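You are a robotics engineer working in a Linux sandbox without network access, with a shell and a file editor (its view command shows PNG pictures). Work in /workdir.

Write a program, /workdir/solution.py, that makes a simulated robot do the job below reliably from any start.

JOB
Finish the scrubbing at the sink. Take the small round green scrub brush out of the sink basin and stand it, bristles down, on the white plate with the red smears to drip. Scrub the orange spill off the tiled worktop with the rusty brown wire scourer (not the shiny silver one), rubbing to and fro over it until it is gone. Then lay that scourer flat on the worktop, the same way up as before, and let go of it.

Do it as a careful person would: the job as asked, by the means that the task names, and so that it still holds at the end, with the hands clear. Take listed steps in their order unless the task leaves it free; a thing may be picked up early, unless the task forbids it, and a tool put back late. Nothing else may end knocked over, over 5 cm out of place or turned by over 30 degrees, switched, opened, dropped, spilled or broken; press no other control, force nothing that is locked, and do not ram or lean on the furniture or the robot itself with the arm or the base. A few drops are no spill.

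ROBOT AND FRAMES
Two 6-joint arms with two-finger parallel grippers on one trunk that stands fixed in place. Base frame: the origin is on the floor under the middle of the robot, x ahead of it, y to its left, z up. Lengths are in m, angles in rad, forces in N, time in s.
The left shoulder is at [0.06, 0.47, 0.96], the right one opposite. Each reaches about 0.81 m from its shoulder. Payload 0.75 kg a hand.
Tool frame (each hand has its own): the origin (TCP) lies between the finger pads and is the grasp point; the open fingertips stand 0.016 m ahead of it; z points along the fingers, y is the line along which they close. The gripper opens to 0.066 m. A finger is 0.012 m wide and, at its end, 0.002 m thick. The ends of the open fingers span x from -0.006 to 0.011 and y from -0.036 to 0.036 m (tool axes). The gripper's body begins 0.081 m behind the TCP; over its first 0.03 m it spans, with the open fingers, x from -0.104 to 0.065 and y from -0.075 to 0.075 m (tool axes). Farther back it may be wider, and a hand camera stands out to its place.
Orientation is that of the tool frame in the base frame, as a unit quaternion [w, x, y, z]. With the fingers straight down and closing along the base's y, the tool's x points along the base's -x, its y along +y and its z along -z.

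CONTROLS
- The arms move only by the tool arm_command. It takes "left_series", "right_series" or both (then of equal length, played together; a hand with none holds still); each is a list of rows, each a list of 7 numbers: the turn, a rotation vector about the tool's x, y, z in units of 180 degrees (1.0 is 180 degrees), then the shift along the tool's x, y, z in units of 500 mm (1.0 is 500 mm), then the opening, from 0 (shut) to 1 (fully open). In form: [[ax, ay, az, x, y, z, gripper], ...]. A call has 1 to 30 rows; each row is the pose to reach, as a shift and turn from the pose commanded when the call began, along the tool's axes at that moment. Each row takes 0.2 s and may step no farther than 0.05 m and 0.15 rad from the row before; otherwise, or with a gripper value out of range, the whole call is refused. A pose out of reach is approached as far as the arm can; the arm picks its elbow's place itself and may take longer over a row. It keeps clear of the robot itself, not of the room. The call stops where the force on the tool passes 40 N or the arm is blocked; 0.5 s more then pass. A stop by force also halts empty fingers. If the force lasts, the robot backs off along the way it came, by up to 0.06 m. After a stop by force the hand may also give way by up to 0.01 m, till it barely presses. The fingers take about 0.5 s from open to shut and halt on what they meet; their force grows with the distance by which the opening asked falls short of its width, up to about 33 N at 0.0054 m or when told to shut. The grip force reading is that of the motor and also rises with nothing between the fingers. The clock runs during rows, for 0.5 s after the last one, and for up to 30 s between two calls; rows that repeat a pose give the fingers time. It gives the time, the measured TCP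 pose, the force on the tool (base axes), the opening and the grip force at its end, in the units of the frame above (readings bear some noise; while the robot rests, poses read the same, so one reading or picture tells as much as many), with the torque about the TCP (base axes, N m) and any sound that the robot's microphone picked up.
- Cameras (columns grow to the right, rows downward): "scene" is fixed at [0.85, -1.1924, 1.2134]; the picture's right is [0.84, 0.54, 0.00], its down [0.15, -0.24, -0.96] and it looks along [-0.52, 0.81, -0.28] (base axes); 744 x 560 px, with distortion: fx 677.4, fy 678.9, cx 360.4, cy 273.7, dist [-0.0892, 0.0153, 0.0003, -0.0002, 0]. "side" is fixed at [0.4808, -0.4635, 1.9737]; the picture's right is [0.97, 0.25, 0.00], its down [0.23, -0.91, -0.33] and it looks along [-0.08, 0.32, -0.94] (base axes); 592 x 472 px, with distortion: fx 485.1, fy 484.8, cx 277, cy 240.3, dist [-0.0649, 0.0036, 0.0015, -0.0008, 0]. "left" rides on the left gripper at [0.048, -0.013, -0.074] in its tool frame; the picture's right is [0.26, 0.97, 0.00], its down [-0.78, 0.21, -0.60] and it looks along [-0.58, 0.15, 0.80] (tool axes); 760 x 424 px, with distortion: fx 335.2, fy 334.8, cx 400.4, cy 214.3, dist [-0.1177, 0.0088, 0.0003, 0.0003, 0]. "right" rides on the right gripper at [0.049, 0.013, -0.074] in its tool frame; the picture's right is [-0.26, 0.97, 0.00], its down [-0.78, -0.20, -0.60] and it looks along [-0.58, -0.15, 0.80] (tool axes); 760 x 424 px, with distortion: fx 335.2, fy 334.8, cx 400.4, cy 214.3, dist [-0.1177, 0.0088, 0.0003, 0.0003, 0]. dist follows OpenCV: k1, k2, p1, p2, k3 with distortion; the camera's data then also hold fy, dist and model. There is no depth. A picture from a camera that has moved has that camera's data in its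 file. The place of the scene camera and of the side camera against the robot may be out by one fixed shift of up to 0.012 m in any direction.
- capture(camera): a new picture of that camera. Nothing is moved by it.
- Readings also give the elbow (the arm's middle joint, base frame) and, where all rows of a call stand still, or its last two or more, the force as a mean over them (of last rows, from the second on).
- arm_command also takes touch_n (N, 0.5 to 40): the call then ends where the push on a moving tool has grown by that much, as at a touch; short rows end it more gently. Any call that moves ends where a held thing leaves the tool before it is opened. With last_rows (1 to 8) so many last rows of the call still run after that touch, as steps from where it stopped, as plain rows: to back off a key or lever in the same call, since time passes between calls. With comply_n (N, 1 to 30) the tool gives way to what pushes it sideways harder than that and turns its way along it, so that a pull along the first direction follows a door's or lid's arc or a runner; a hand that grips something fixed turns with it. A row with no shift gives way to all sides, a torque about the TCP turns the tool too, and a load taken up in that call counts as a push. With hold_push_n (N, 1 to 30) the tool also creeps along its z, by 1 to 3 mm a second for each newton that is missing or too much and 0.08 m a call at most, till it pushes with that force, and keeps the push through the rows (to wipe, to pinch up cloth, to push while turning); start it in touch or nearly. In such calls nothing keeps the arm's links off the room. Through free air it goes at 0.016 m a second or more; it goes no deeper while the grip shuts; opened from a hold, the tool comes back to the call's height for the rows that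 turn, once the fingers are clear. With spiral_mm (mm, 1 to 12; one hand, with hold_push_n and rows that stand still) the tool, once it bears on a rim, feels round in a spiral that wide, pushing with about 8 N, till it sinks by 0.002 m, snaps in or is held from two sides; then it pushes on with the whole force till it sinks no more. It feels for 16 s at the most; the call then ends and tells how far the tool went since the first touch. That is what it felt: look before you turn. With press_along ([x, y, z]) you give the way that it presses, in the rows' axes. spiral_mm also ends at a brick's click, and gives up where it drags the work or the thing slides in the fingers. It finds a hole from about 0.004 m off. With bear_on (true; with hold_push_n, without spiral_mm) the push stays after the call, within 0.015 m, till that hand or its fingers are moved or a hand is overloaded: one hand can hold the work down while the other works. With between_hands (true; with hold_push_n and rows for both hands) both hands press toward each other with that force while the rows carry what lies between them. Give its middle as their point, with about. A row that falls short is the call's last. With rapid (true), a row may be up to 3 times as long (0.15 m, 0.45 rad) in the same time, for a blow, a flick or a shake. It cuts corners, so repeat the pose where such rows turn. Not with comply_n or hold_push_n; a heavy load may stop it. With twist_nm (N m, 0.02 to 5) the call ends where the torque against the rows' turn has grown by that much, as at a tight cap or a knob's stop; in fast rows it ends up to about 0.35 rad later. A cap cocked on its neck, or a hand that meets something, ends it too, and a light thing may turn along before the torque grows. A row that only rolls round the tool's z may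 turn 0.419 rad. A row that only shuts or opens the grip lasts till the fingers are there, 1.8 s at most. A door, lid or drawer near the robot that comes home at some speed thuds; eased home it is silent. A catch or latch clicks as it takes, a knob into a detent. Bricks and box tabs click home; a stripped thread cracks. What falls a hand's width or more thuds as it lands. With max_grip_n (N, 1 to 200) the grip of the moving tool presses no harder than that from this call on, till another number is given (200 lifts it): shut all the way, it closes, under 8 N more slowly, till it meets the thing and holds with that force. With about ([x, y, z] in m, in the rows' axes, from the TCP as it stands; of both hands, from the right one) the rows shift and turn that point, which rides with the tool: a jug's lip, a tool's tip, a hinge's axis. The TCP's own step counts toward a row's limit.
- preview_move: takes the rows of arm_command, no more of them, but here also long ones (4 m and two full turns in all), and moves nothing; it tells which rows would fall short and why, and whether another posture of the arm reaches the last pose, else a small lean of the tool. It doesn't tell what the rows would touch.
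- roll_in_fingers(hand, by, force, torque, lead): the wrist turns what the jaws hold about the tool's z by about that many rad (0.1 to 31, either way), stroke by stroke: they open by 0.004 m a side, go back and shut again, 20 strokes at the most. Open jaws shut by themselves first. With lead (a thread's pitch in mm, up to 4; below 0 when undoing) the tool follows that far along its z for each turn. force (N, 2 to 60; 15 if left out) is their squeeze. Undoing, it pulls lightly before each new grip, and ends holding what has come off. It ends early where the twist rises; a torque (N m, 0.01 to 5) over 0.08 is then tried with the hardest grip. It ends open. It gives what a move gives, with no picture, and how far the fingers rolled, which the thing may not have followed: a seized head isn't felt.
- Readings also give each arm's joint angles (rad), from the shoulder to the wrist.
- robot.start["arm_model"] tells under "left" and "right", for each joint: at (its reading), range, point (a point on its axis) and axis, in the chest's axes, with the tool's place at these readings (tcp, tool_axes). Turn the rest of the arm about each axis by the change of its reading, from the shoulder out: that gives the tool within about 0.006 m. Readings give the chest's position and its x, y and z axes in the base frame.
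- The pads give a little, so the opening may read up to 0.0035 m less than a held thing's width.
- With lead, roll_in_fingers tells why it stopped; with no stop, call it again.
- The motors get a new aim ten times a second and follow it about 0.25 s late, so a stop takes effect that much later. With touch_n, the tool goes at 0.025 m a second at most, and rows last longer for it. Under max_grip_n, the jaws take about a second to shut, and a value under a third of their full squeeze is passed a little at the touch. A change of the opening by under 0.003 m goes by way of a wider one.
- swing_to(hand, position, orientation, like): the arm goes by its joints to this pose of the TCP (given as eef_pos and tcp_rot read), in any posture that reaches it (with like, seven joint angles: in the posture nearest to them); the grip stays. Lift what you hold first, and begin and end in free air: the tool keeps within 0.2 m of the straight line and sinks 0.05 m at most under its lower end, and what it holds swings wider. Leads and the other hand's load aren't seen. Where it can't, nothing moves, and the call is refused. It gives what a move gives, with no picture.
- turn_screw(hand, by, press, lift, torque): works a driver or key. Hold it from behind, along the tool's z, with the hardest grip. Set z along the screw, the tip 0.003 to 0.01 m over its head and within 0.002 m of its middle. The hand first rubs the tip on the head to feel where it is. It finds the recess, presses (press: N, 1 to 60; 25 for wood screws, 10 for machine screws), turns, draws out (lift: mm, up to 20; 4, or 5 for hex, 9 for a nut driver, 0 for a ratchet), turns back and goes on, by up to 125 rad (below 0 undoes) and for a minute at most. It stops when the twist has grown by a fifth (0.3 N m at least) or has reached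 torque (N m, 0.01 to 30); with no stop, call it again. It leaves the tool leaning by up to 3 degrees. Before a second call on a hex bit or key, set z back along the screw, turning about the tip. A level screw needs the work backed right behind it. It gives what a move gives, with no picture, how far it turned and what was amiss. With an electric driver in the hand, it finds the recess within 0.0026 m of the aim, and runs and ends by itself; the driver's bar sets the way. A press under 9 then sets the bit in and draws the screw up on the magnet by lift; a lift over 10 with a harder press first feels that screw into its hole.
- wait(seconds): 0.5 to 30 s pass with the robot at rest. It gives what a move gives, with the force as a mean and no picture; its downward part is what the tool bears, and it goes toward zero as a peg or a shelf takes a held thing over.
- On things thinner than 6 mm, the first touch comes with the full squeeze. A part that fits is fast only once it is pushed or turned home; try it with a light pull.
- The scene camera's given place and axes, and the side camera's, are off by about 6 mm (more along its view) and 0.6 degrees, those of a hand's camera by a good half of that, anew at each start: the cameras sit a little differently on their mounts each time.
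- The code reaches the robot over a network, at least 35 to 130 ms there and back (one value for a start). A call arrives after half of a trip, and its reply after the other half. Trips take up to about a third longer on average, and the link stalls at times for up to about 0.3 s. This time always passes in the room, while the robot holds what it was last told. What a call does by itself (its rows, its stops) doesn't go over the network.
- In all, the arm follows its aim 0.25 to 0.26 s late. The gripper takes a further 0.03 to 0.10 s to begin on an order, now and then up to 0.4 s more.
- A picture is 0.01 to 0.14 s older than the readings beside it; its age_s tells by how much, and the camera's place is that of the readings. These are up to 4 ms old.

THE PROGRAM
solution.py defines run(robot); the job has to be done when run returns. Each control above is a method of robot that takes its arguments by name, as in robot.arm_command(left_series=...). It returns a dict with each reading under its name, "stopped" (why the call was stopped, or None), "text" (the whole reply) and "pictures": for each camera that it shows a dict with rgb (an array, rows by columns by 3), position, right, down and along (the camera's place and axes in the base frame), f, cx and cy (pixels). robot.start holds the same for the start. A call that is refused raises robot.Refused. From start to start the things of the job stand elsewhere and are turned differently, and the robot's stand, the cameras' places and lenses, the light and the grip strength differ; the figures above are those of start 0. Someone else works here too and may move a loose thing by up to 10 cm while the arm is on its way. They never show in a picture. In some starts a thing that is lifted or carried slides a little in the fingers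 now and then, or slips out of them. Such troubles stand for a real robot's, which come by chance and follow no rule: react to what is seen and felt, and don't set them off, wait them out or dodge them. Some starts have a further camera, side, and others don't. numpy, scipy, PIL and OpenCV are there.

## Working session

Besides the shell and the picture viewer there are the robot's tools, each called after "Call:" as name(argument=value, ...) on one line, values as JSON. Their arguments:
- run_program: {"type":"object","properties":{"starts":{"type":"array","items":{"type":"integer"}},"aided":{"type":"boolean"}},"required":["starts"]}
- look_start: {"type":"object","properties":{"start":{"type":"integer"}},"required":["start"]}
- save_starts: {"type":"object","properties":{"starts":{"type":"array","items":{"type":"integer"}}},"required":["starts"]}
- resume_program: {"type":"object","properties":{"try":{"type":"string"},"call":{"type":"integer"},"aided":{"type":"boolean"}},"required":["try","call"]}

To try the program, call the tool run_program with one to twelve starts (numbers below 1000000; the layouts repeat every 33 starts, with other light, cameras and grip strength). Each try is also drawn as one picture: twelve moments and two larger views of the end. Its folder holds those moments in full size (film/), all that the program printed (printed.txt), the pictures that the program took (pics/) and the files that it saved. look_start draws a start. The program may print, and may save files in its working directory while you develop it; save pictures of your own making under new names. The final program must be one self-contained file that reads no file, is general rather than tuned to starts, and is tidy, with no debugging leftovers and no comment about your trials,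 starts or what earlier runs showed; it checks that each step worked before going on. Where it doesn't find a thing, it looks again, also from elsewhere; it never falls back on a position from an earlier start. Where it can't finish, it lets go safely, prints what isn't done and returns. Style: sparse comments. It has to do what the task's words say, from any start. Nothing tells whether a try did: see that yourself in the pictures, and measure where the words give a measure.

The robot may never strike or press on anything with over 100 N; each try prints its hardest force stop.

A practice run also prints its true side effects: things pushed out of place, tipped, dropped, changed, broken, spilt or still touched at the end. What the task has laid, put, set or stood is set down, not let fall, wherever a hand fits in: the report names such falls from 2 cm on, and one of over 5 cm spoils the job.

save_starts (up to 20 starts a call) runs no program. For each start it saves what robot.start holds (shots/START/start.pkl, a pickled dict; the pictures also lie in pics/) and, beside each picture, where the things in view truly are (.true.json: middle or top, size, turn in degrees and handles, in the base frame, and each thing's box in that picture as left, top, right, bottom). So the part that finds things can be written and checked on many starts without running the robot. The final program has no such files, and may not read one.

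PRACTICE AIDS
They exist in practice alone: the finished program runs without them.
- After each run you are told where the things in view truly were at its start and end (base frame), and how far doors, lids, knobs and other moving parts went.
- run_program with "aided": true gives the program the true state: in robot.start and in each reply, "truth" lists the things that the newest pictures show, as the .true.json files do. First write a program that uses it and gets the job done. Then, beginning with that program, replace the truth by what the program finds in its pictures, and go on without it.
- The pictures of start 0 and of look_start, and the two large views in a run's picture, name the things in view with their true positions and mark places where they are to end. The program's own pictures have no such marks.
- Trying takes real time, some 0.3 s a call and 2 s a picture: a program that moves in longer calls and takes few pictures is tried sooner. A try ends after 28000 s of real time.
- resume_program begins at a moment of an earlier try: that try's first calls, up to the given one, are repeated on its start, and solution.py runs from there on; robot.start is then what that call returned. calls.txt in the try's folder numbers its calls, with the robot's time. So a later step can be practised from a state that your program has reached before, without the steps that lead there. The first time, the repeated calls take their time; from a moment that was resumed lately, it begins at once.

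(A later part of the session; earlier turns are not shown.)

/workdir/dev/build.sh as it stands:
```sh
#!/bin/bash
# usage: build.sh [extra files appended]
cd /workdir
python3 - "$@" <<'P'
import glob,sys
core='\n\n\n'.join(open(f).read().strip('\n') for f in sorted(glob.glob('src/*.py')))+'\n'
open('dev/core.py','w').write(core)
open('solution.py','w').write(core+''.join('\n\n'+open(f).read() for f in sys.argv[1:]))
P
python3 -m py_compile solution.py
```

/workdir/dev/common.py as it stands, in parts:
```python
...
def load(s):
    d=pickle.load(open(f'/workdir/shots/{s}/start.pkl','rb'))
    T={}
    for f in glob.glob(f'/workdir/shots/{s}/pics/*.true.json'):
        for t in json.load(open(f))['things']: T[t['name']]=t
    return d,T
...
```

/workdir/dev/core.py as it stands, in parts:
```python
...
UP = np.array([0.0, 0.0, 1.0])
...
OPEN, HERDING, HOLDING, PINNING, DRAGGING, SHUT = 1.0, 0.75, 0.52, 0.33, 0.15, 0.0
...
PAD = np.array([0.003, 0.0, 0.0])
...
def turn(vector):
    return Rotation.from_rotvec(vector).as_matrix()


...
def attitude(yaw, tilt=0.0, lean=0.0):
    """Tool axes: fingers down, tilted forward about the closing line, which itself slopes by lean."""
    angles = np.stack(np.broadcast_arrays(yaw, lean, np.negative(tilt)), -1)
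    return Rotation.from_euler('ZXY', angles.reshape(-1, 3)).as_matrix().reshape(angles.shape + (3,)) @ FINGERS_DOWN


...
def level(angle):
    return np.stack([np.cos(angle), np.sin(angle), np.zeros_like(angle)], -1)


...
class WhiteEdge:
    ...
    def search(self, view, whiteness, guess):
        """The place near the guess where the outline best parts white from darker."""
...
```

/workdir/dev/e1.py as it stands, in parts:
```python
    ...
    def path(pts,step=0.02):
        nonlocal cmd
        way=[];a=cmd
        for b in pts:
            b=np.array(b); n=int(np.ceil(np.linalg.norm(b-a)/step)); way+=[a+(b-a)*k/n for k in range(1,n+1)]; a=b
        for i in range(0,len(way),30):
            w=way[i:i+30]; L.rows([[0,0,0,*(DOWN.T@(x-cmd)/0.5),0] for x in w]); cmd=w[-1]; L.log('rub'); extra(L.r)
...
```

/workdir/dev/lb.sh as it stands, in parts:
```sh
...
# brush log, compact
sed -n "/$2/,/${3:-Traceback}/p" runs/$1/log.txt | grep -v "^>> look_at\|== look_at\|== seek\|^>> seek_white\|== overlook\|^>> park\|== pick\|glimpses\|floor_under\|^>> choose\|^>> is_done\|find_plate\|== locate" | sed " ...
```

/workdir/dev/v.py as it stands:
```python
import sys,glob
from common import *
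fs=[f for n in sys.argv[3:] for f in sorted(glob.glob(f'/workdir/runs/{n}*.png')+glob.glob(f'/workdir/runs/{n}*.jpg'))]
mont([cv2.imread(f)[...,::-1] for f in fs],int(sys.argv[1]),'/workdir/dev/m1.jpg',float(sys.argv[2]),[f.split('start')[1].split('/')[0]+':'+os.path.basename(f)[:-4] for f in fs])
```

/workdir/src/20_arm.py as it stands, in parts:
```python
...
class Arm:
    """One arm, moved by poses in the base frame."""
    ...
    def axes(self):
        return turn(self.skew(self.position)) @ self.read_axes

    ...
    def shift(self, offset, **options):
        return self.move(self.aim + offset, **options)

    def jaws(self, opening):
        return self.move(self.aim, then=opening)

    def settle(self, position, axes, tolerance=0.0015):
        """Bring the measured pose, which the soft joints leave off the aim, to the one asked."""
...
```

```bash
cd /workdir; cat src/30_brush.py; sed -n 1,75p src/40_plan.py
```

```text
def green_blobs(view):
    red, green, blue = np.moveaxis(blur(view.rgb, 0.8), -1, 0)
    excess = green - np.maximum(red, blue)
    found = []
    for core in blobs(morph((excess > 0.17 * green + 4) & (green > 1.5 * blue), cv2.MORPH_OPEN, 1), 40):
        level = 0.4 * np.median(excess[core])
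        found += blobs(morph(core, cv2.MORPH_DILATE, 3) & (excess > level), 30, most=1)
    return found


class Brush:
    """The brush's pose, fitted to the outline of its green cap; it stands, or is tipped by about that angle."""

    CAP, BAND = (lathe(outline) * [*BRUSH_HALF, 1] - UP * BRUSH_GRIP_HEIGHT for outline in (BRUSH_CAP, BRUSH_BAND))

    def __init__(self, silhouette, guess, floor, tipped):
        view = silhouette.view
        doubt = (0.008 + view.slack * apart(guess, view.pivot)) * (0.5 if tipped else 1)

        def axes(state):
            return turn([state[4], state[5], 0]) @ turn(UP * state[3]) @ turn([tipped + state[6], 0, 0])

        def outline(middle, frame):
            cap, band = (points @ frame.T + middle for points in (self.CAP, self.BAND))
            if not tipped:
                return silhouette.hull_misfit(cap)
            band_in_front = (view.position - middle) @ frame[:, 2] < self.CAP[0, 2]
            edge = np.maximum(silhouette.beyond(cap), -silhouette.beyond(band) if band_in_front else -np.inf)
            return 0.7 * (edge + 0.5 / silhouette.noise)

        def misfit(state):
            return np.r_[outline(state[:3], axes(state)), (state[2] - floor - BRUSH_GRIP_HEIGHT) / doubt,
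                         state[4:6] / view.slack, state[6] / (0.2 if tipped else 0.01)]

        def fitted(yaw):
            state = np.r_[guess, yaw, 0, 0, 0]
            state[:3] -= 0.012 * axes(state)[:, 2]
            return least_squares(misfit, state, x_scale=[0.01] * 3 + [1] + [0.1] * 3, loss='soft_l1', max_nfev=25)

        fit = min(map(fitted, np.arange(0, 6 if tipped else 3, np.pi / 3)), key=lambda fit: fit.cost)
        self.middle, self.yaw, self.axes = fit.x[:3], fit.x[3], axes(fit.x)
        self.axis, self.upright, self.floor = self.axes[:, 2], not tipped, floor
        self.misfit = np.sqrt(2 * fit.cost / len(fit.fun))
        self.share = silhouette.seen.mean()


def find_brush(view, floors):
    candidates = []
    for blob, floor in itertools.product(green_blobs(view), floors):
        silhouette = Silhouette(view, blob)
        distance = (floor + 0.036 - view.position[2]) / min(silhouette.ray[2], -0.01)
        size = distance * np.sin(silhouette.half_angle) / BRUSH_HALF.mean()
        if 0.5 < size < 1.4 and distance < 0.55 and silhouette.seen.mean() > 0.35:
            candidates.append((silhouette, view.position + distance * silhouette.ray, floor))
    fits = [Brush(*candidate, 0) for candidate in candidates]
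    if all(fit.misfit > 0.45 for fit in fits):
        fits += [Brush(*candidate, tipped) for candidate in candidates for tipped in (1.85, 2.8)
                 if len(candidate[0].edge) > 20]
    return min((fit for fit in fits if fit.misfit < 0.9), default=None,
               key=lambda fit: (fit.misfit + 0.1 * (1 - fit.axis[2])) / fit.share)
class Sink:
    """The sink with its tap and the worktop round it."""

    def __init__(self, corner):
        self.corner = np.array(corner[:2])
        self.spout = SPOUT + at_height(corner, 0)
        self.ledge = at_height(self.corner + LEDGE, RIM_Z)

    def inside(self, points):
        """How far inside the basin's walls."""
        taper = 0.015 * np.clip((RIM_Z - points[..., 2]) / (RIM_Z - BASIN_Z), 0, 1)
        return -box_distance(points, self.corner + BASIN_MIDDLE, BASIN_HALF, 0.06) - taper

    def margin(self, places):
        """How far places on the worktop lie from its front edge and from a strip along the sink."""
        x, y = np.moveaxis(places[..., :2] - self.corner, -1, 0)
        step = np.hypot(np.maximum(x - FRONT_STEP[0], 0), np.maximum(y - FRONT_STEP[1], 0))
        return np.minimum(np.minimum(x - FRONT_EDGE, y - 0.025), step)

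    def inland(self, places):
        """The places, moved in from the worktop's edge where needed."""
        trials = places[:, None] + np.arange(0, 0.1, 0.002)[:, None]
        return trials[np.arange(len(places)), np.argmax(self.margin(trials) > EDGE_MARGIN - 0.006, axis=1)]

    def distance(self, points):
        inside, above = self.inside(points), points[..., 2] - RIM_Z
        walls = np.hypot(np.maximum(inside, 0), np.maximum(above, 0)) + np.minimum(np.maximum(inside, above), 0)
        arch = np.clip(points, self.spout, self.spout + [0.22, 0, 0.2])
        stem = np.clip(points, self.spout + [0.21, -0.12, -0.25], self.spout + [0.22, 0, 0])
        tap = np.minimum(np.linalg.norm(points - arch, axis=-1), np.linalg.norm(points - stem, axis=-1)) - 0.03
        return np.minimum(np.minimum(walls, tap), points[..., 2] - BASIN_Z)


def rightings(brush, axes):
    """The tool's axes, turned so as to stand the brush up; one that is upside down is first laid on its side."""
    if brush.axis[2] < -0.7:
        return [turn(sign * 1.45 * axes[:, 1]) @ axes for sign in (1, -1)]
    if brush.upright:
        return [axes]
    hinge = unit(np.cross(brush.axis, UP))
    return [turn(hinge * (np.arccos(brush.axis[2]) - short)) @ axes for short in (0.1, 0.3, 0.5)]


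def plan_brush_grip(arm, sink, brush, goal):
    """The best (cost, tool axes at the brush, tool axes at the goal) to take the brush there."""
    swivel, tilt, lean = (np.radians(values.ravel()) for values in np.meshgrid(
        np.arange(-135, 136, 5), np.arange(-45, 56, 5), np.arange(-15, 16, 5)))
    axes = attitude(arm.bearing(brush.middle) + swivel, tilt, lean)
    stations = [brush.middle - back * axes[..., 2] for back in (0.0, 0.06)]
    gap = np.min([arm.clearance(station, axes, sink.distance) for station in stations], axis=0)
    reached = np.all([arm.reaches(station, axes) for station in stations], axis=0)
    closing = axes[..., 1] @ (turn(UP * brush.yaw) if brush.upright else brush.axes)
    width = 2 * np.linalg.norm(unit(closing[:, :2]) * BRUSH_HALF, axis=1)
    cost = ((width - 2 * BRUSH_HALF[1]) / 0.001 + (np.hypot(lean, closing[:, 2]) / 0.18) ** 2 + (swivel / 1.6) ** 2
            + (np.maximum(0.035 - gap, 0) / 0.011) ** 2 + ((tilt - 0.3) / 0.55) ** 2)
    picks = np.flatnonzero(reached & (gap > -0.002) & (np.abs(closing[:, 2]) < (0.27 if brush.upright else 0.06)))
    grip, turns = goal + UP * BRUSH_GRIP_HEIGHT, turn(UP * np.radians(np.arange(0, 360, 5))[:, None])
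    for pick in picks[np.argsort(cost[picks])]:
        for ends in (turns @ righted for righted in rightings(brush, axes[pick])):
            ends = ends[arm.reaches(grip, ends) & arm.reaches(grip + 0.03 * UP, ends)
                        & (arm.clearance(grip, ends, sink.distance) > (0.02 if goal[2] < WORKTOP_Z else 0.0))]
            if len(ends):
                return cost[pick], axes[pick], ends[np.argmin(np.abs(arm.swivel(grip, ends)))]
    return np.inf, None, None


def plan_meeting(holder, helper, sink, plate, near):
    """A place for the scourer that both hands reach from opposite sides, and the heading from helper to holder."""
    places = grid(plate - [0.15, 0], 0.3, 0.01, SCOURER_Z).reshape(-1, 3)
    places = places[(sink.margin(places) > 0.05) & (apart(places, plate) > PLATE_RADIUS + 0.055), None]
    swivels = np.arange(-0.6, 0.61, 0.1)
    yaws = helper.bearing(places.T).T + swivels
    stop, aside, back = attitude(yaws, STOP_TILT), attitude(yaws, -ASIDE_TILT), level(yaws)
    tips, gripped = places - STOP_GAP * back, places - 0.03 * back
    reached = (holder.reaches(places + 0.045 * back + 0.04 * UP, attitude(yaws))
```

```bash
cd /workdir; sed -i 's/attitude(yaws, -ASIDE_TILT)/attitude(yaws, ASIDE_TILT)/' src/40_plan.py; grep -n "ASIDE_TILT" src/*.py | cut -c1-140; cat > dev/bs.py <<'E'
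"""brush grips: geometry and outcome"""
import re,glob,sys,numpy as np
sys.path.insert(0,'/workdir/dev')
from core import attitude, PAD
pat=re.compile(r'#\d+ ([lr]) n(\d+) t\S+ (\[.*?\]) <y(\S+) t(\S+) l(\S+)> lag (\[.*?\]) F (\[.*?\]) w (\S+) (\S+)')
for d in [d for n in sys.argv[1:] for d in sorted(glob.glob(f'/workdir/runs/{n}*'))]:
    try: L=open(d+'/log.txt').read().split('\n')
    except: continue
    for i,l in enumerate(L):
        if "'then': 0.0}" in l and any(x.startswith('>> pick') for x in L[max(0,i-60):i]) and ('== pick' in L[i+1] or '!! pick' in L[i+1]):
            m=pat.match(l)
            if not m: continue
            b=[x for x in L[:i] if '== find_brush Brush' in x][-1]
            mid=np.array(eval(re.search(r'middle=(\[.*?\])',b).group(1))); by=float(re.search(r'yaw=(\S+)',b).group(1))
            y,t,le=(np.radians(float(m.group(k))) for k in (4,5,6)); ax=attitude(y,t,le)
            e=(mid-np.array(eval(m.group(3))))@ax-PAD
            j=next((k for k in range(i,len(L)) if L[k].startswith('>> put')),len(L))
            ws=[float(k.group(9))*1e3 for k in map(pat.match,L[i:j]) if k and k.group(1)==m.group(1)]
            print(d[14:].replace('_start',':'),m.group(1),'B' if mid[2]<0.8 else 'L','up' if 'upright=True' in b else 'TIP','off%.0f t%.0f l%.0f'%((np.degrees(y-by)+90)%180-90,np.degrees(t),np.degrees(le)),'e',*(e*1e3).round().astype(int),'w %.1f>%.1f'%(ws[0],ws[-1]),'F%.0f'%float(m.group(10)),'SLIP' if ws[-1]<45 else '')
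E
python3 dev/bs.py 01 02 03 04 05 | column -c 200
```

```text
src/00_head.py:33:STOP_TILT, GRIP_TILT, ASIDE_TILT = 0.95, -0.3, -0.45
src/40_plan.py:73:    stop, aside, back = attitude(yaws, STOP_TILT), attitude(yaws, ASIDE_TILT), level(yaws)
src/70_scrubjob.py:253:        aside, axes, low = attitude(yaw, ASIDE_TILT), attitude(yaw, STOP_TILT), arm.aimbash: column: command not found
Exception ignored on flushing sys.stdout:
BrokenPipeError: [Errno 32] Broken pipe
```

```bash
cd /workdir; python3 dev/bs.py 01 02 03 04 05 > /tmp/bs.txt; wc -l /tmp/bs.txt; grep SLIP /tmp/bs.txt; echo; grep -v SLIP /tmp/bs.txt | awk '{o=substr($5,4)+0; if (o>12||o<-12|| $4=="TIP") print}'; echo; grep -v SLIP /tmp/bs.txt | awk '{split($13,a,">"); if (a[1]-a[2]>1) print}'; echo; tail -14 /tmp/bs.txt
```

```text
68 /tmp/bs.txt
029:15 l L TIP off18 t40 l5 e 2 0 0 w 55.5>0.0 F33 SLIP
032:110 r B up off6 t25 l5 e 2 -1 -1 w 55.7>0.0 F29 SLIP
044:124 r B up off-84 t41 l-0 e 4 0 34 w 0.0>0.0 F16 SLIP
044:130 r B up off25 t20 l5 e 0 0 -1 w 57.0>0.0 F33 SLIP
056:137 l L up off-24 t35 l0 e 1 1 1 w 57.0>0.0 F25 SLIP
056:138 r B up off-33 t41 l-5 e 2 -2 -2 w 55.4>0.0 F31 SLIP
056:146 r B up off-25 t40 l-5 e 0 0 -2 w 57.0>0.0 F22 SLIP

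021:32 r B TIP off0 t20 l0 e 2 0 -1 w 55.9>55.6 F33 
021:9 r B TIP off-1 t-10 l10 e 2 0 2 w 57.8>57.0 F33 
021:9 l L TIP off-5 t30 l0 e 0 2 -1 w 55.6>55.9 F33 
029:1 r B TIP off-1 t25 l-0 e 2 1 6 w 56.0>56.0 F33 
029:1 l L TIP off5 t45 l-1 e -4 0 -6 w 54.7>54.9 F32 
029:15 r B TIP off0 t20 l-0 e 1 1 0 w 55.5>54.2 F33 
029:32 r B TIP off1 t25 l-0 e 2 1 0 w 56.2>56.2 F32 
029:32 r L TIP off1 t25 l-0 e 1 1 0 w 56.2>56.2 F33 
029:4 r B TIP off-1 t25 l0 e 1 -1 -3 w 54.2>54.2 F22 
029:4 l L TIP off-0 t15 l0 e 1 0 2 w 56.1>56.1 F22 
030:15 r B up off16 t30 l5 e 1 1 8 w 57.0>66.0 F33 
030:2 r B TIP off-87 t-20 l0 e 1 -1 -1 w 58.1>58.1 F33 
031:15 r B up off16 t30 l5 e -1 0 7 w 57.0>66.0 F33 
031:8 r B TIP off88 t20 l-0 e 0 2 0 w 59.1>59.1 F33 
032:104 r B up off35 t30 l5 e 0 -1 -3 w 57.0>56.7 F25 
032:104 l L up off-14 t35 l1 e -2 0 -4 w 54.0>54.0 F25 
032:107 l L up off24 t35 l5 e -3 1 -6 w 54.6>54.4 F22 
032:110 r B up off66 t35 l5 e 0 -1 -1 w 60.5>58.2 F29 
044:125 r B up off16 t20 l10 e 2 -1 0 w 56.2>56.2 F33 
052:130 r B up off23 t20 l5 e 2 0 0 w 57.2>57.2 F33 
052:133 l L up off23 t40 l5 e 0 -1 0 w 56.4>56.4 F25 
056:137 r B up off27 t35 l5 e 0 -2 -2 w 56.0>54.6 F25 
056:146 l L up off21 t40 l5 e -3 0 -3 w 54.7>54.7 F22 

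029:15 r B TIP off0 t20 l-0 e 1 1 0 w 55.5>54.2 F33 
030:2 r L up off1 t26 l-0 e 3 -2 0 w 56.3>54.6 F33 
031:32 r B up off2 t15 l-0 e 1 0 0 w 56.2>52.8 F34 
032:110 r B up off66 t35 l5 e 0 -1 -1 w 60.5>58.2 F29 
056:137 r B up off27 t35 l5 e 0 -2 -2 w 56.0>54.6 F25 

052:134 r B up off2 t25 l0 e 1 0 -1 w 55.4>55.4 F32 
052:136 r B up off1 t25 l-0 e 0 0 -1 w 55.0>55.0 F33 
052:136 l L up off0 t20 l0 e 0 0 -1 w 56.2>56.2 F33 
056:120 r B up off-6 t40 l-0 e 0 0 -1 w 55.7>55.7 F33 
056:129 r B up off-11 t25 l-5 e 0 1 -1 w 56.7>56.7 F33 
056:132 r B up off5 t25 l0 e 1 0 -2 w 55.7>55.7 F28 
056:135 r B up off12 t20 l5 e 2 1 0 w 55.2>55.2 F32 
056:137 r B up off27 t35 l5 e 0 -2 -2 w 56.0>54.6 F25 
056:137 l L up off-24 t35 l0 e 1 1 1 w 57.0>0.0 F25 SLIP
056:138 r B up off-33 t41 l-5 e 2 -2 -2 w 55.4>0.0 F31 SLIP
056:139 r B up off1 t25 l-0 e 0 1 0 w 55.4>55.4 F31 
056:146 r B up off-25 t40 l-5 e 0 0 -2 w 57.0>0.0 F22 SLIP
056:146 r B up off2 t30 l0 e 2 0 -1 w 56.0>56.0 F21 
056:146 l L up off21 t40 l5 e -3 0 -3 w 54.7>54.7 F22 
```

```bash
cd /workdir; for s in 137 146; do grep -A3 "'then': 0.0}" runs/056_start$s/log.txt | grep "^#" | sed "s/\b0\././g; s/, / /g; s/; the commanded pose is now the measured one//" | cut -c1-190; done; cat > dev/e13.py <<'E'
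def _run(robot):
    l, r = Arm(robot, 'left'), Arm(robot, 'right')
    arm = l if l.width < r.width else r
    arm.opening = SHUT
    def show(name):
        t = [t for t in robot.capture(camera=arm.side)['truth'] if 'palm' in t['name']]
        if t: print(name, ((np.array(t[0]['centre']) - arm.position) @ arm.axes * 1000).round().astype(int), t[0].get('yaw'), t[0].get('tilt'), 'w %.1f' % (arm.width * 1000), end=' | ')
    show('0')
    for i in range(3):
        arm.reading = robot.wait(seconds=2); show('wait')
    for i in range(2):
        arm.shift(0.015 * UP); show('up')
    for i in range(3):
        arm.reading = robot.wait(seconds=2); show('wait')
E
dev/build.sh dev/dbg.py dev/e13.py
```

```text
#28 r n1 t38.5 [.5685 -.2853 .725] <y104 t35 l5> lag [-2.7 3.4 -.5] F [8.7 .4 -.3] w .056 25.4 {'then': .0} 
#29 r n30 t45.8 [.4828 -.0499 .9875] <y56 t35 l5> lag [-1.1 -3.4 2.5] F [-6.4 -7.2 .5] w .0546 24.8  
#56 l n1 t77.8 [.4681 -.0137 .9418] <y5 t35 l0> lag [.2 -1.1 .9] F [1.3 -4.1 3.4] w .057 25.1 {'then': .0} 
#57 l n17 t80.3 [.484 .0591 .9882] <y-5 t35 l0> lag [-125.7 -114.5 3.2] F [-11.3 16.2 -4.3] w .0 19.3  stopped in row 10 (left hand): the held thing left the tool
#26 r n1 t39.3 [.6992 -.1877 .7238] <y39 t40 l-5> lag [2.4 -5.4 -4.7] F [-24.6 -8.1 8.2] w .057 21.6 {'then': .0} 
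#27 r n30 t41.8 [.6817 -.1936 .8393] <y39 t40 l-5> lag [242.1 -122.9 -145.7] F [-20.7 -6.6 4.3] w .0 16.8  stopped in row 9 (right hand): the held thing left the tool
#52 r n1 t74.6 [.6777 -.1932 .725] <y34 t30 l0> lag [3.2 .1 .2] F [-27.6 -11.8 6.5] w .056 21.1 {'then': .0} 
#53 r n30 t81.4 [.4284 -.0624 .9797] <y49 t30 l-1> lag [3.3 -.4 -5.3] F [16.0 16.0 1.2] w .056 21.0  
#76 l n1 t110.9 [.4237 -.0661 .9404] <y-116 t40 l5> lag [1.8 -.2 -6.8] F [-20.9 20.3 .6] w .0547 21.5 {'then': .0} 
#77 l n17 t115.0 [.548 .1147 .9807] <y-36 t39 l4> lag [-3.0 -2.0 -4.3] F [-15.4 11.7 -3.6] w .0547 20.9  
```

Call:
resume_program(try="056_start146", call=26, aided=true)

```text
start 146: the program ran to its end; ended at 57 s after 20 calls; force stops 0; side effects: brush is still touched; picture: runs/057_start146/film.png
truly, at the start (base frame, m): palm scrub brush middle [0.694, -0.185, 0.723], turned -113.0 degrees; side plate middle [0.55, 0.12, 0.913], turned -90.0 degrees; worn rusty scourer middle [0.391, 0.235, 0.92], turned 12.0 degrees; dish brush middle [0.685, 0.275, 0.923], turned -86.0 degrees; top drawer middle [0.552, 0.32, 0.767], slid to 0.0 (shut 0.0, open 0.64); dish rack middle [0.68, -0.975, 0.966], turned 0.0 degrees
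truly, at the end (base frame, m): palm scrub brush middle [0.693, -0.186, 0.743], turned -114.0 degrees; side plate middle [0.55, 0.12, 0.913], turned -90.0 degrees; worn rusty scourer middle [0.391, 0.235, 0.92], turned 12.0 degrees; mesh sink strainer middle [0.633, -0.369, 0.683], turned -90.0 degrees; cereal bowl middle [0.6, 0.5, 0.937], turned -90.0 degrees; rubber sink stopper middle [0.37, 0.75, 0.917], turned -90.0 degrees; temperature knob middle [0.869, -0.414, 1.018], turned to -0.0 degrees (shut 0.0, open 80.0); steel scourer middle [0.78, 0.17, 0.92], turned -90.0 degrees; top drawer middle [0.552, 0.32, 0.767], slid to 0.0 (shut 0.0, open 0.64); tap lever middle [0.875, -0.424, 1.05], turned to 0.0 degrees (shut 0.0, open 28.0)
truly, parts that move: top drawer slides from 0 (shut) to 640 (open) mm: 0 at the start, 0 to 0 on the way, 0 at the end; cream cleanser flip lid turns from 0 (shut) to 150 (open) degrees: -0 at the start, -0 to -0 on the way, -0 at the end; tap spout turns from 0 (shut) to 55 (open) degrees: 0 at the start, 0 to 0 on the way, 0 at the end; temperature knob turns from 0 (shut) to 80 (open) degrees: -0 at the start, -0 to -0 on the way, -0 at the end; tap lever turns from 0 (shut) to 28 (open) degrees: 0 at the start, 0 to 0 on the way, 0 at the end; dispenser neck turns from 0 (shut) to 60 (open) degrees: 0 at the start, 0 to 0 on the way, 0 at the end; soap pump slides from 0 (shut) to 13 (open) mm: -0 at the start, -0 to -0 on the way, -0 at the end
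0 [ 2  4 -1] -114.0 0 w 57.0 | wait [ 2  4 -1] -114.0 0 w 57.0 | wait [ 2  4 -1] -114.0 0 w 57.0 | wait [ 2  4 -1] -114.0 0 w 57.0 | up [ 2  4 -1] -114.0 1 w 57.0 | up [ 2  4 -1] -114.0 1 w 57.0 | wait [ 2  4 -1] -114.0 1 w 57.0 | wait [ 2  4 -1] -114.0 1 w 57.0 | wait [ 2  4 -1] -114.0 1 w 57.0 | real 60 s; failures: []
```

Call:
resume_program(try="056_start138", call=35, aided=true)

```text
start 138: the program ran to its end; ended at 62 s after 20 calls; force stops 0; side effects: brush is still touched; picture: runs/058_start138/film.png
truly, at the start (base frame, m): palm scrub brush middle [0.692, -0.435, 0.723], turned -114.0 degrees; side plate middle [0.55, -0.08, 0.913], turned -90.0 degrees; worn rusty scourer middle [0.397, 0.172, 0.92], turned -112.0 degrees; tiled worktop top [0.62, 0.57, 0.903], turned -90.0 degrees; top drawer middle [0.552, 0.12, 0.767], slid to 0.0 (shut 0.0, open 0.64); cereal bowl middle [0.6, 0.3, 0.937], turned -90.0 degrees; dish brush middle [0.685, 0.075, 0.923], turned -86.0 degrees
truly, at the end (base frame, m): palm scrub brush middle [0.741, -0.361, 0.752], turned -116.0 degrees; side plate middle [0.55, -0.08, 0.913], turned -90.0 degrees; worn rusty scourer middle [0.397, 0.172, 0.92], turned -112.0 degrees; tiled worktop top [0.62, 0.57, 0.903], turned -90.0 degrees; rubber sink stopper middle [0.37, 0.55, 0.917], turned -90.0 degrees; mesh sink strainer middle [0.633, -0.569, 0.683], turned -90.0 degrees; sponge middle [0.4, 0.75, 0.919]; steel scourer middle [0.78, -0.03, 0.92], turned -90.0 degrees; cereal bowl middle [0.6, 0.3, 0.937], turned -90.0 degrees; cream cleanser middle [0.89, -0.05, 1.006], turned -80.0 degrees; dish brush middle [0.685, 0.075, 0.923], turned -86.0 degrees
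truly, parts that move: top drawer slides from 0 (shut) to 640 (open) mm: 0 at the start, 0 to 0 on the way, 0 at the end; cream cleanser flip lid turns from 0 (shut) to 150 (open) degrees: -0 at the start, -0 to -0 on the way, -0 at the end; tap spout turns from 0 (shut) to 55 (open) degrees: 0 at the start, 0 to 0 on the way, 0 at the end; soap pump slides from 0 (shut) to 13 (open) mm: -0 at the start, -0 to -0 on the way, -0 at the end
0 [ 5  3 -1] -116.0 0 w 55.4 | wait [ 4  2 -1] -116.0 0 w 55.4 | wait [ 4  2 -1] -116.0 0 w 55.4 | wait [ 4  3 -1] -116.0 0 w 55.4 | up [ 3  2 -2] -116.0 0 w 55.4 | up [ 5  3 -1] -116.0 0 w 55.4 | wait [ 5  3 -2] -116.0 0 w 55.4 | wait [ 5  3 -1] -116.0 0 w 55.4 | wait [ 5  3 -1] -116.0 0 w 55.4 | real 48 s; failures: []
```

```bash
cd /workdir; python3 - <<'E'
s=open('dev/e13.py').read()
s=s[:s.index("    show('0')")]+'''    show('0')
    for i in range(10):
        why = arm.shift(0.02 * UP - [0.003, 0, 0], step=0.01); show('up%d' % i)
        if why: print(why); break
'''
open('dev/e13.py','w').write(s)
E
dev/build.sh dev/dbg.py dev/e13.py; cd dev; python3 v.py 3 0.55 056_start137/pics/ 2>&1 | tail -1; ls ../runs/056_start137/pics | grep png | tr '\n' ' '; awk '/lost what it held/{f=1} f' ../runs/056_start137/log.txt | grep -v "locate\|== look_at\|floor_under\|glimpses" | sed "s/('worn rusty[^)]*)//; s/\b0\././g; s/, / /g; s/ lag.*//" | cut -c1-150 | head -70
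```

```text
000_left.png 000_right.png 000_scene.png 000_side.png 002_side.png 005_right.png 009_left.png 013_right.png 015_right.png 016_side.png 018_right.png 021_right.png 025_right.png 028_right.png 051_left.png 053_left.png 058_left.png 062_left.png 073_left.png 074_side.png 075_scene.png 077_left.png 081_right.png 084_right.png 086_right.png 088_right.png 092_left.png 094_left.png 097_left.png !! carry the left hand lost what it held
>> put left
#58 l n1 t82.0 [.4831 .0592 .9879] <y-4 t35 l0>
#59 l n6 t83.8 [.4443 .0595 1.0369] <y-4 t35 l1>
>> seek ([.484 .0591 .936])
>> look_at left [.484 .0591 .936] .24
#60 l n8 t86.1 [.4207 .0942 1.0706] <y-44 t6 l0>
#61 pic left ('palm scrub' [.411 .117 .93] 28.0 167) 
   == find_brush None
#62 pic side ('palm scrub' [.411 .117 .93] 28.0 167) 
#63 pic scene ('palm scrub' [.411 .117 .93] 28.0 167) 
>> look_at left [.4129 .0286 .943] .24
#64 l n3 t87.9 [.358 .0715 1.0731] <y-51 t6 l0>
#65 pic left ('palm scrub' [.411 .117 .93] 28.0 167) 
   == find_brush None
>> look_at right [.58 -.168 .736] .36 .985
>> park left
#66 l n14 t91.6 [.3074 .4647 1.0808] <y-0 t1 l-1>
#67 r n12 t94.8 [.5068 -.2223 .989] <y55 t-5 l1>
#68 pic right ('palm scrub' [.411 .117 .93] 28.0 167) 
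   == find_brush None
>> look_at right [.773 -.168 .736] .36 .985
#69 r n7 t97.0 [.55 -.2185 .9833] <y23 t16 l1>
#70 pic right ('palm scrub' [.411 .117 .93] 28.0 167) 
   == find_brush None
>> look_at right [.58 -.448 .736] .36 .985
#71 r n7 t99.3 [.5208 -.4174 .9909] <y2 t-12 l1>
#72 pic right ('palm scrub' [.411 .117 .93] 28.0 167) 
   == find_brush None
>> look_at right [.773 -.448 .736] .36 .985
#73 r n4 t100.9 [.5715 -.4149 1.0025] <y2 t10 l1>
#74 pic right ('palm scrub' [.411 .117 .93] 28.0 167) 
   == find_brush None
>> look_at left [.6076 .1748 .943] .24
>> park right
#75 r n11 t104.0 [.3123 -.4668 1.0784] <y0 t0 l1>
#76 l n12 t107.3 [.524 .2008 1.07] <y-28 t12 l0>
#77 pic left ('palm scrub' [.411 .117 .93] 28.0 167) 
   == find_brush None
>> look_at left [.4376 .0748 .943] .24
#78 l n6 t109.4 [.3863 .1037 1.0835] <y-46 t0 l0>
#79 pic left ('palm scrub' [.411 .117 .93] 28.0 167) 
   == find_brush None
>> look_at left [.4376 .3248 .943] .24
#80 l n8 t111.9 [.3946 .3204 1.09] <y-21 t-5 l-0>
#81 pic left ('palm scrub' [.411 .117 .93] 28.0 167) 
   == find_brush None
!! seek the brush was not found
!! do the brush was not found
>> park left
#82 l n6 t113.9 [.3053 .4686 1.0808] <y0 t1 l-0>
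>> park right
```

Call:
resume_program(try="056_start138", call=35, aided=true)

```text
start 138: the program ran to its end; ended at 57 s after 24 calls; force stops 0; side effects: brush is still touched; picture: runs/059_start138/film.png
truly, at the start (base frame, m): palm scrub brush middle [0.692, -0.435, 0.723], turned -114.0 degrees; side plate middle [0.55, -0.08, 0.913], turned -90.0 degrees; worn rusty scourer middle [0.397, 0.172, 0.92], turned -112.0 degrees; tiled worktop top [0.62, 0.57, 0.903], turned -90.0 degrees; top drawer middle [0.552, 0.12, 0.767], slid to 0.0 (shut 0.0, open 0.64); cereal bowl middle [0.6, 0.3, 0.937], turned -90.0 degrees; dish brush middle [0.685, 0.075, 0.923], turned -86.0 degrees
truly, at the end (base frame, m): palm scrub brush middle [0.708, -0.365, 0.918], turned -116.0 degrees; side plate middle [0.55, -0.08, 0.913], turned -90.0 degrees; worn rusty scourer middle [0.397, 0.172, 0.92], turned -112.0 degrees; tiled worktop top [0.62, 0.57, 0.903], turned -90.0 degrees; rubber sink stopper middle [0.37, 0.55, 0.917], turned -90.0 degrees; mesh sink strainer middle [0.633, -0.569, 0.683], turned -90.0 degrees; steel scourer middle [0.78, -0.03, 0.92], turned -90.0 degrees; sponge middle [0.4, 0.75, 0.919]; cream cleanser middle [0.89, -0.05, 1.006], turned -80.0 degrees; cereal bowl middle [0.6, 0.3, 0.937], turned -90.0 degrees; tap spout middle [0.76, -0.55, 1.256], turned to 0.0 degrees (shut 0.0, open 55.0); cream cleanser flip lid middle [0.89, -0.05, 1.113], turned to -0.0 degrees (shut 0.0, open 150.0); dish brush middle [0.685, 0.075, 0.923], turned -86.0 degrees
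truly, parts that move: top drawer slides from 0 (shut) to 640 (open) mm: 0 at the start, 0 to 0 on the way, 0 at the end; cream cleanser flip lid turns from 0 (shut) to 150 (open) degrees: -0 at the start, -0 to -0 on the way, -0 at the end; tap spout turns from 0 (shut) to 55 (open) degrees: 0 at the start, 0 to 0 on the way, 0 at the end
0 [ 5  3 -1] -116.0 0 w 55.4 | up0 [ 5  3 -1] -116.0 0 w 55.4 | up1 [ 5  3 -2] -116.0 0 w 55.4 | up2 [ 5  2 -1] -116.0 0 w 55.4 | up3 [ 5  3 -1] -116.0 0 w 55.4 | up4 [ 5  3 -1] -116.0 0 w 55.4 | up5 [ 5  2 -2] -116.0 0 w 55.4 | up6 [ 6  2 -1] -116.0 0 w 55.4 | up7 [ 5  2 -2] -116.0 0 w 55.4 | up8 [ 5  2 -2] -116.0 0 w 55.4 | up9 [ 5  2 -1] -116.0 1 w 55.4 | real 43 s; failures: []
```

```bash
cd /workdir/dev; python3 v.py 2 0.8 056_start137/pics/073_left 056_start137/pics/094_left
```

```text
(no output)
```

View /workdir/dev/m1.jpg

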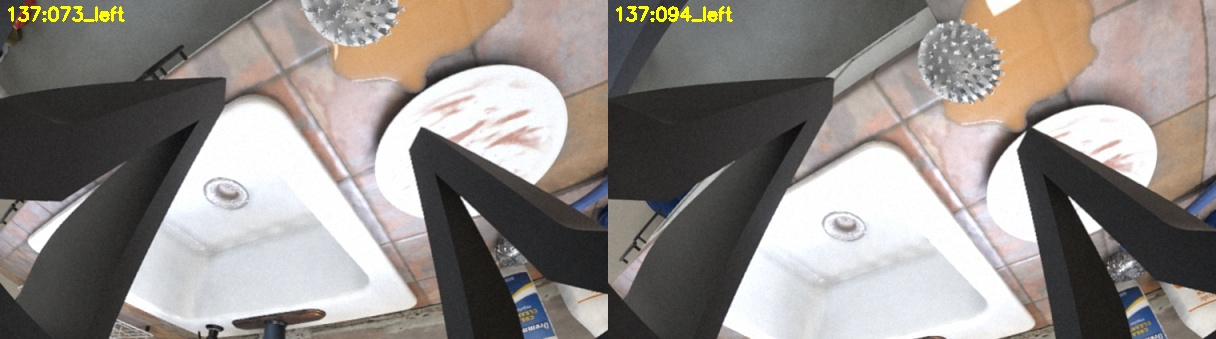

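```bash
cd /workdir; python3 - <<'E'
s=open('dev/e13.py').read()
s=s[:s.index("    show('0')")]+'''    show('0')
    for i in range(6):
        why = arm.shift((-1) ** i * np.array([-0.03, -0.005, 0.2 if i else 0.23]), step=0.018); show('up%d' % i)
        if why: print(why); break
'''
open('dev/e13.py','w').write(s)
E
dev/build.sh dev/dbg.py dev/e13.py
```

```text
(no output)
```

Call:
resume_program(try="056_start138", call=35, aided=true)

```text
start 138: the program ran to its end; ended at 63 s after 16 calls; force stops 0; side effects: brush is still touched; picture: runs/060_start138/film.png
truly, at the start (base frame, m): palm scrub brush middle [0.692, -0.435, 0.723], turned -114.0 degrees; side plate middle [0.55, -0.08, 0.913], turned -90.0 degrees; worn rusty scourer middle [0.397, 0.172, 0.92], turned -112.0 degrees; tiled worktop top [0.62, 0.57, 0.903], turned -90.0 degrees; top drawer middle [0.552, 0.12, 0.767], slid to 0.0 (shut 0.0, open 0.64); cereal bowl middle [0.6, 0.3, 0.937], turned -90.0 degrees; dish brush middle [0.685, 0.075, 0.923], turned -86.0 degrees
truly, at the end (base frame, m): palm scrub brush middle [0.737, -0.366, 0.762], turned -122.0 degrees; side plate middle [0.55, -0.08, 0.913], turned -90.0 degrees; worn rusty scourer middle [0.397, 0.172, 0.92], turned -112.0 degrees; tiled worktop top [0.62, 0.57, 0.903], turned -90.0 degrees; rubber sink stopper middle [0.37, 0.55, 0.917], turned -90.0 degrees; mesh sink strainer middle [0.633, -0.569, 0.683], turned -90.0 degrees; sponge middle [0.4, 0.75, 0.919]; steel scourer middle [0.78, -0.03, 0.92], turned -90.0 degrees; cereal bowl middle [0.6, 0.3, 0.937], turned -90.0 degrees; cream cleanser middle [0.89, -0.05, 1.006], turned -80.0 degrees; dish brush middle [0.685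, 0.075, 0.923], turned -86.0 degrees
truly, parts that move: top drawer slides from 0 (shut) to 640 (open) mm: 0 at the start, 0 to 0 on the way, 0 at the end; tap spout turns from 0 (shut) to 55 (open) degrees: 0 at the start, 0 to 0 on the way, 0 at the end; cream cleanser flip lid turns from 0 (shut) to 150 (open) degrees: -0 at the start, -0 to -0 on the way, -0 at the end
0 [ 5  3 -1] -116.0 0 w 55.4 | up0 [ 5  2 -1] -116.0 1 w 55.4 | up1 [ 7  3 -3] -120.0 1 w 54.1 | up2 [ 7  2 -3] -121.0 1 w 54.1 | up3 [ 6  2 -3] -121.0 1 w 54.1 | up4 [ 7  1 -4] -122.0 3 w 53.9 | up5 [ 6  2 -4] -122.0 3 w 53.9 | real 51 s; failures: []
```

Call:
resume_program(try="056_start146", call=26, aided=true)

```text
start 146: the program ran to its end; ended at 58 s after 16 calls; force stops 0; side effects: brush is still touched; picture: runs/061_start146/film.png
truly, at the start (base frame, m): palm scrub brush middle [0.694, -0.185, 0.723], turned -113.0 degrees; side plate middle [0.55, 0.12, 0.913], turned -90.0 degrees; worn rusty scourer middle [0.391, 0.235, 0.92], turned 12.0 degrees; dish brush middle [0.685, 0.275, 0.923], turned -86.0 degrees; top drawer middle [0.552, 0.32, 0.767], slid to 0.0 (shut 0.0, open 0.64); dish rack middle [0.68, -0.975, 0.966], turned 0.0 degrees
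truly, at the end (base frame, m): palm scrub brush middle [0.689, -0.185, 0.753], turned -114.0 degrees; side plate middle [0.55, 0.12, 0.913], turned -90.0 degrees; worn rusty scourer middle [0.391, 0.235, 0.92], turned 12.0 degrees; mesh sink strainer middle [0.633, -0.369, 0.683], turned -90.0 degrees; cereal bowl middle [0.6, 0.5, 0.937], turned -90.0 degrees; rubber sink stopper middle [0.37, 0.75, 0.917], turned -90.0 degrees; temperature knob middle [0.869, -0.414, 1.018], turned to -0.0 degrees (shut 0.0, open 80.0); steel scourer middle [0.78, 0.17, 0.92], turned -90.0 degrees; tap lever middle [0.875, -0.424, 1.05], turned to 0.0 degrees (shut 0.0, open 28.0); top drawer middle [0.552, 0.32, 0.767], slid to 0.0 (shut 0.0, open 0.64)
truly, parts that move: top drawer slides from 0 (shut) to 640 (open) mm: 0 at the start, 0 to 0 on the way, 0 at the end; temperature knob turns from 0 (shut) to 80 (open) degrees: -0 at the start, -0 to -0 on the way, -0 at the end; tap lever turns from 0 (shut) to 28 (open) degrees: 0 at the start, 0 to 0 on the way, 0 at the end; tap spout turns from 0 (shut) to 55 (open) degrees: 0 at the start, 0 to 0 on the way, 0 at the end; soap pump slides from 0 (shut) to 13 (open) mm: -0 at the start, -0 to -0 on the way, -0 at the end; cream cleanser flip lid turns from 0 (shut) to 150 (open) degrees: -0 at the start, -0 to -0 on the way, -0 at the end
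0 [ 2  4 -1] -114.0 0 w 57.0 | up0 [ 3  3 -1] -114.0 1 w 57.0 | up1 [ 2  4 -1] -114.0 0 w 57.0 | up2 [ 2  3 -1] -115.0 1 w 57.0 | up3 [ 2  4 -1] -114.0 1 w 57.0 | up4 [ 2  2 -1] -115.0 1 w 57.0 | up5 [ 2  4 -2] -114.0 0 w 57.0 | real 42 s; failures: []
```

```bash
cd /workdir; grep " up " /tmp/bs.txt | awk '{o=substr($5,4)+0; if (o<=12&&o>=-12) print $1,$2,$3,$5,$6,$7,$9,$10,$11,$13,$14}' | sort -k10 | paste - - ; python3 - <<'E'
import json,glob
for s in (0,1,2,6,39,1054):
    for f in glob.glob(f'/workdir/shots/{s}/pics/*side.true.json')[:1]:
        d=json.load(open(f)); d=d if isinstance(d,list) else d.get('things',d)
        print(s,[t for t in d if 'palm' in str(t)][:1])
E
```

```text
031:32 r B off7 t-30 l-0 -1 0 -2 52.8>52.8 F33	032:109 r B off-8 t-10 l5 -1 0 -3 54.1>54.4 F33
044:125 l L off-1 t15 l0 0 -1 -2 54.3>54.3 F33	032:107 r B off3 t15 l0 1 -1 -1 54.8>54.8 F23
030:2 r B off1 t25 l0 1 -1 -1 54.9>54.2 F33	052:136 r B off1 t25 l-0 0 0 -1 55.0>55.0 F33
056:135 r B off12 t20 l5 2 1 0 55.2>55.2 F32	030:2 r L off1 t25 l-0 3 0 1 55.3>54.6 F33
032:101 r B off1 t25 l0 0 0 -1 55.3>54.8 F21	030:2 r L off5 t35 l0 1 0 -1 55.3>55.3 F33
044:130 r B off4 t20 l-0 3 1 -1 55.3>55.3 F33	056:139 r B off1 t25 l-0 0 1 0 55.4>55.4 F31
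052:134 r B off2 t25 l0 1 0 -1 55.4>55.4 F32	032:110 r B off6 t25 l5 2 -1 -1 55.7>0.0 F29
056:132 r B off5 t25 l0 1 0 -2 55.7>55.7 F28	056:120 r B off-6 t40 l-0 0 0 -1 55.7>55.7 F33
032:106 r B off0 t25 l-0 1 0 0 55.8>55.1 F33	052:120 r B off-4 t25 l-0 1 1 0 55.9>55.9 F33
044:120 r B off-10 t25 l-0 1 1 0 55.9>55.9 F34	031:8 r B off2 t15 l-0 1 0 -1 55.9>59.1 F31
031:32 r L off3 t31 l0 3 0 0 55.9>66.0 F33	056:146 r B off2 t30 l0 2 0 -1 56.0>56.0 F21
032:105 r B off-6 t25 l0 -1 0 6 56.0>56.0 F31	030:2 r B off4 t20 l-0 2 0 0 56.0>58.1 F33
032:109 l L off-2 t15 l-0 1 -1 0 56.1>55.8 F33	052:133 r B off-3 t25 l0 -6 -4 5 56.1>56.1 F25
044:129 r B off-11 t25 l-5 1 1 -1 56.1>56.1 F33	052:129 r B off-12 t25 l-5 1 2 -1 56.1>56.1 F34
030:8 r B off1 t15 l0 -1 0 -1 56.1>66.0 F33	031:32 r B off2 t15 l-0 1 0 0 56.2>52.8 F34
052:136 l L off0 t20 l0 0 0 -1 56.2>56.2 F33	030:32 r B off1 t15 l-0 1 0 0 56.2>66.0 F34
030:2 r L off1 t26 l-0 3 -2 0 56.3>54.6 F33	030:2 r L off1 t25 l-0 2 0 1 56.3>55.3 F33
052:132 r B off5 t25 l0 1 1 1 56.3>56.3 F28	044:128 r B off3 t25 l-0 1 0 0 56.4>56.4 F28
032:102 r B off5 t20 l10 1 0 -1 56.5>56.3 F21	052:131 r B off2 t20 l10 2 1 -2 56.6>56.6 F26
056:129 r B off-11 t25 l-5 0 1 -1 56.7>56.7 F33	
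0 [{'name': 'palm scrub brush', 'centre': [0.68, -0.418, 0.723], 'size': [0.065, 0.058, 0.054], 'yaw': -172.0, 'tilt': 0, 'foot_top_z': [0.696, 0.75], 'box': [344, 400, 372, 425]}]
1 [{'name': 'palm scrub brush', 'centre': [0.659, -0.24, 0.723], 'size': [0.065, 0.058, 0.054], 'yaw': 67.0, 'tilt': 0, 'foot_top_z': [0.696, 0.75], 'box': [317, 394, 344, 421]}]
2 [{'name': 'palm scrub brush', 'centre': [0.7, -0.432, 0.723], 'size': [0.065, 0.058, 0.054], 'yaw': 153.0, 'tilt': 0, 'foot_top_z': [0.696, 0.75], 'box': [267, 397, 288, 420]}]
6 [{'name': 'palm scrub brush', 'centre': [0.692, -0.435, 0.723], 'size': [0.065, 0.058, 0.054], 'yaw': -114.0, 'tilt': 0, 'foot_top_z': [0.696, 0.75], 'box': [258, 403, 281, 427]}]
39 [{'name': 'palm scrub brush', 'centre': [0.692, -0.435, 0.723], 'size': [0.065, 0.058, 0.054], 'yaw': -114.0, 'tilt': 0, 'foot_top_z': [0.696, 0.75], 'box': [89, 192, 114, 218]}]
1054 [{'name': 'palm scrub brush', 'centre': [0.671, -0.392, 0.723], 'size': [0.065, 0.058, 0.054], 'yaw': -51.0, 'tilt': 0, 'foot_top_z': [0.696, 0.75], 'box': [163, 394, 193, 424]}]
```

```bash
cd /workdir; grep -B5 "'then': 0.0}" runs/056_start139/log.txt | cut -c1-150; cat > dev/e14.py <<'E'
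def _run(robot):
    arm = Arm(robot, 'right')
    def truth():
        return [t for t in robot.capture(camera=arm.side)['truth'] if 'palm' in t['name']][0]
    yaw = np.arctan2(-arm.axes[0, 1], arm.axes[1, 1]); axes = arm.axes
    zero = arm.position - truth()['centre']
    for dx, dz in [(0, 0), (4, 0), (8, 0), (12, 0), (-3, 0), (-6, 0), (0, 6), (0, 12), (0, -6), (4, 6), (4, -6), (8, -6)]:
        goal = truth()['centre'] + zero + (dx * level(yaw) + dz * UP) / 1000
        arm.settle(goal, axes)
        before = (arm.position - truth()['centre'] - zero) @ turn(UP * yaw) * 1000
        arm.jaws(SHUT); t = truth()
        after = (arm.position - t['centre'] - zero) @ turn(UP * yaw) * 1000
        print(before.round().astype(int), after.round().astype(int), t['yaw'], t['tilt'], 'w %.1f' % (arm.width * 1000))
        arm.jaws(OPEN)
E
dev/build.sh dev/dbg.py dev/e14.py
```

```text
   == find_brush Brush{middle=[0.6107, -0.3752, 0.7237] yaw=1.505 axes=<y86 t179 l-1> axis=[-0.0086, 0.0124, 0.9999] upright=True floor=0.696 misfit=0
#20 r n2 t29.5 [0.6109, -0.3875, 0.7576] <y85 t25 l-0> lag [-1.6, 1.2, 0.7] F [-20.1, -0.3, 4.9] w 0.0661 0.0  
#21 pic right ('palm scrub', [0.605, -0.372, 0.723], -90.0, 0) ('worn rusty', [0.437, 0.12, 0.92], 115.0, 0)
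   == find_brush Brush{middle=[0.6094, -0.3743, 0.7237] yaw=1.465 axes=<y84 t180 l-0> axis=[-0.0029, 0.0032, 1.0] upright=True floor=0.696 misfit=0.27
#22 r n3 t30.8 [0.6088, -0.3717, 0.7245] <y85 t25 l0> lag [-2.5, 1.1, 0.2] F [-21.8, -1.5, 7.1] w 0.0661 0.0  
#23 r n1 t32.2 [0.6104, -0.3714, 0.7246] <y85 t25 l-0> lag [-0.9, 1.4, 0.3] F [-23.4, -1.0, 6.4] w 0.0554 31.2 {'then': 0.0} 
```

Call:
resume_program(try="056_start139", call=22, aided=true)

```text
start 139: the program ran to its end; ended at 78 s after 84 calls; force stops 0; side effects: none; picture: runs/062_start139/film.png
truly, at the start (base frame, m): palm scrub brush middle [0.605, -0.372, 0.723], turned -90.0 degrees; side plate middle [0.55, -0.08, 0.913], turned -90.0 degrees; worn rusty scourer middle [0.437, 0.12, 0.92], turned 115.0 degrees; tiled worktop top [0.62, 0.57, 0.903], turned -90.0 degrees; top drawer middle [0.552, 0.12, 0.767], slid to 0.0 (shut 0.0, open 0.64); cereal bowl middle [0.6, 0.3, 0.937], turned -90.0 degrees; dish brush middle [0.685, 0.075, 0.923], turned -86.0 degrees
truly, at the end (base frame, m): palm scrub brush middle [0.628, -0.374, 0.723], turned -90.0 degrees; side plate middle [0.55, -0.08, 0.913], turned -90.0 degrees; worn rusty scourer middle [0.437, 0.12, 0.92], turned 115.0 degrees; tiled worktop top [0.62, 0.57, 0.903], turned -90.0 degrees; rubber sink stopper middle [0.37, 0.55, 0.917], turned -90.0 degrees; mesh sink strainer middle [0.633, -0.569, 0.683], turned -90.0 degrees; sponge middle [0.4, 0.75, 0.919]; cereal bowl middle [0.6, 0.3, 0.937], turned -90.0 degrees; steel scourer middle [0.78, -0.03, 0.92], turned -90.0 degrees
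truly, parts that move: top drawer slides from 0 (shut) to 640 (open) mm: 0 at the start, 0 to 0 on the way, 0 at the end; cream cleanser flip lid turns from 0 (shut) to 150 (open) degrees: -0 at the start, -0 to -0 on the way, -0 at the end; tap spout turns from 0 (shut) to 55 (open) degrees: 0 at the start, 0 to 0 on the way, 0 at the end; temperature knob turns from 0 (shut) to 80 (open) degrees: -0 at the start, -0 to -0 on the way, -0 at the end; tap lever turns from 0 (shut) to 28 (open) degrees: 0 at the start, 0 to 0 on the way, 0 at the end; left sink cupboard door turns from 0 (shut) to 88 (open) degrees: 0 at the start, 0 to 0 on the way, 0 at the end
[0 0 0] [0 1 0] -90.0 1 w 55.4
[ 4  0 -1] [ 4  2 -1] -91.0 0 w 54.3
[8 0 1] [9 1 1] -91.0 0 w 53.8
[12  1 -1] [11  1 -1] -92.0 0 w 52.4
[-3  0  0] [-3  2  0] -91.0 0 w 56.0
[-6  0  0] [-6  1  0] -92.0 0 w 56.0
[ 1 -1  8] [1 1 7] -91.0 0 w 56.0
[ 0  0 10] [ 0  1 10] -91.0 0 w 56.0
[-1 -1 -6] [-1  1 -6] -91.0 0 w 53.5
[3 0 6] [4 1 7] -91.0 0 w 55.7
[ 4  0 -6] [ 3  2 -6] -90.0 0 w 52.9
[ 9  1 -6] [10  1 -6] -90.0 0 w 52.4
real 127 s; failures: []
```

```bash
cd /workdir; cat > dev/e14.py <<'E'
def _run(robot):
    arm = Arm(robot, 'right')
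    def truth():
        return [t for t in robot.capture(camera=arm.side)['truth'] if 'palm' in t['name']][0]
    axes = arm.axes
    zero = arm.position - truth()['centre']
    for x, z in [(0, 3), (0, 6), (0, 10), (0, 14), (0, 17), (0, 20), (0, 24), (-4, 8), (-7, 8), (-10, 8), (-13, 8), (4, 8), (7, 8), (10, 8), (13, 8), (0, -4), (0, -8)]:
        goal = truth()['centre'] + zero - axes @ [x, 0, z] / 1000
        arm.settle(goal, axes)
        arm.jaws(SHUT); t = truth()
        after = -(arm.position - t['centre'] - zero) @ axes * 1000
        print(after.round().astype(int), t['tilt'], 'w %.1f' % (arm.width * 1000), end=' | ')
        arm.jaws(OPEN)
E
dev/build.sh dev/dbg.py dev/e14.py
```

```text
(no output)
```

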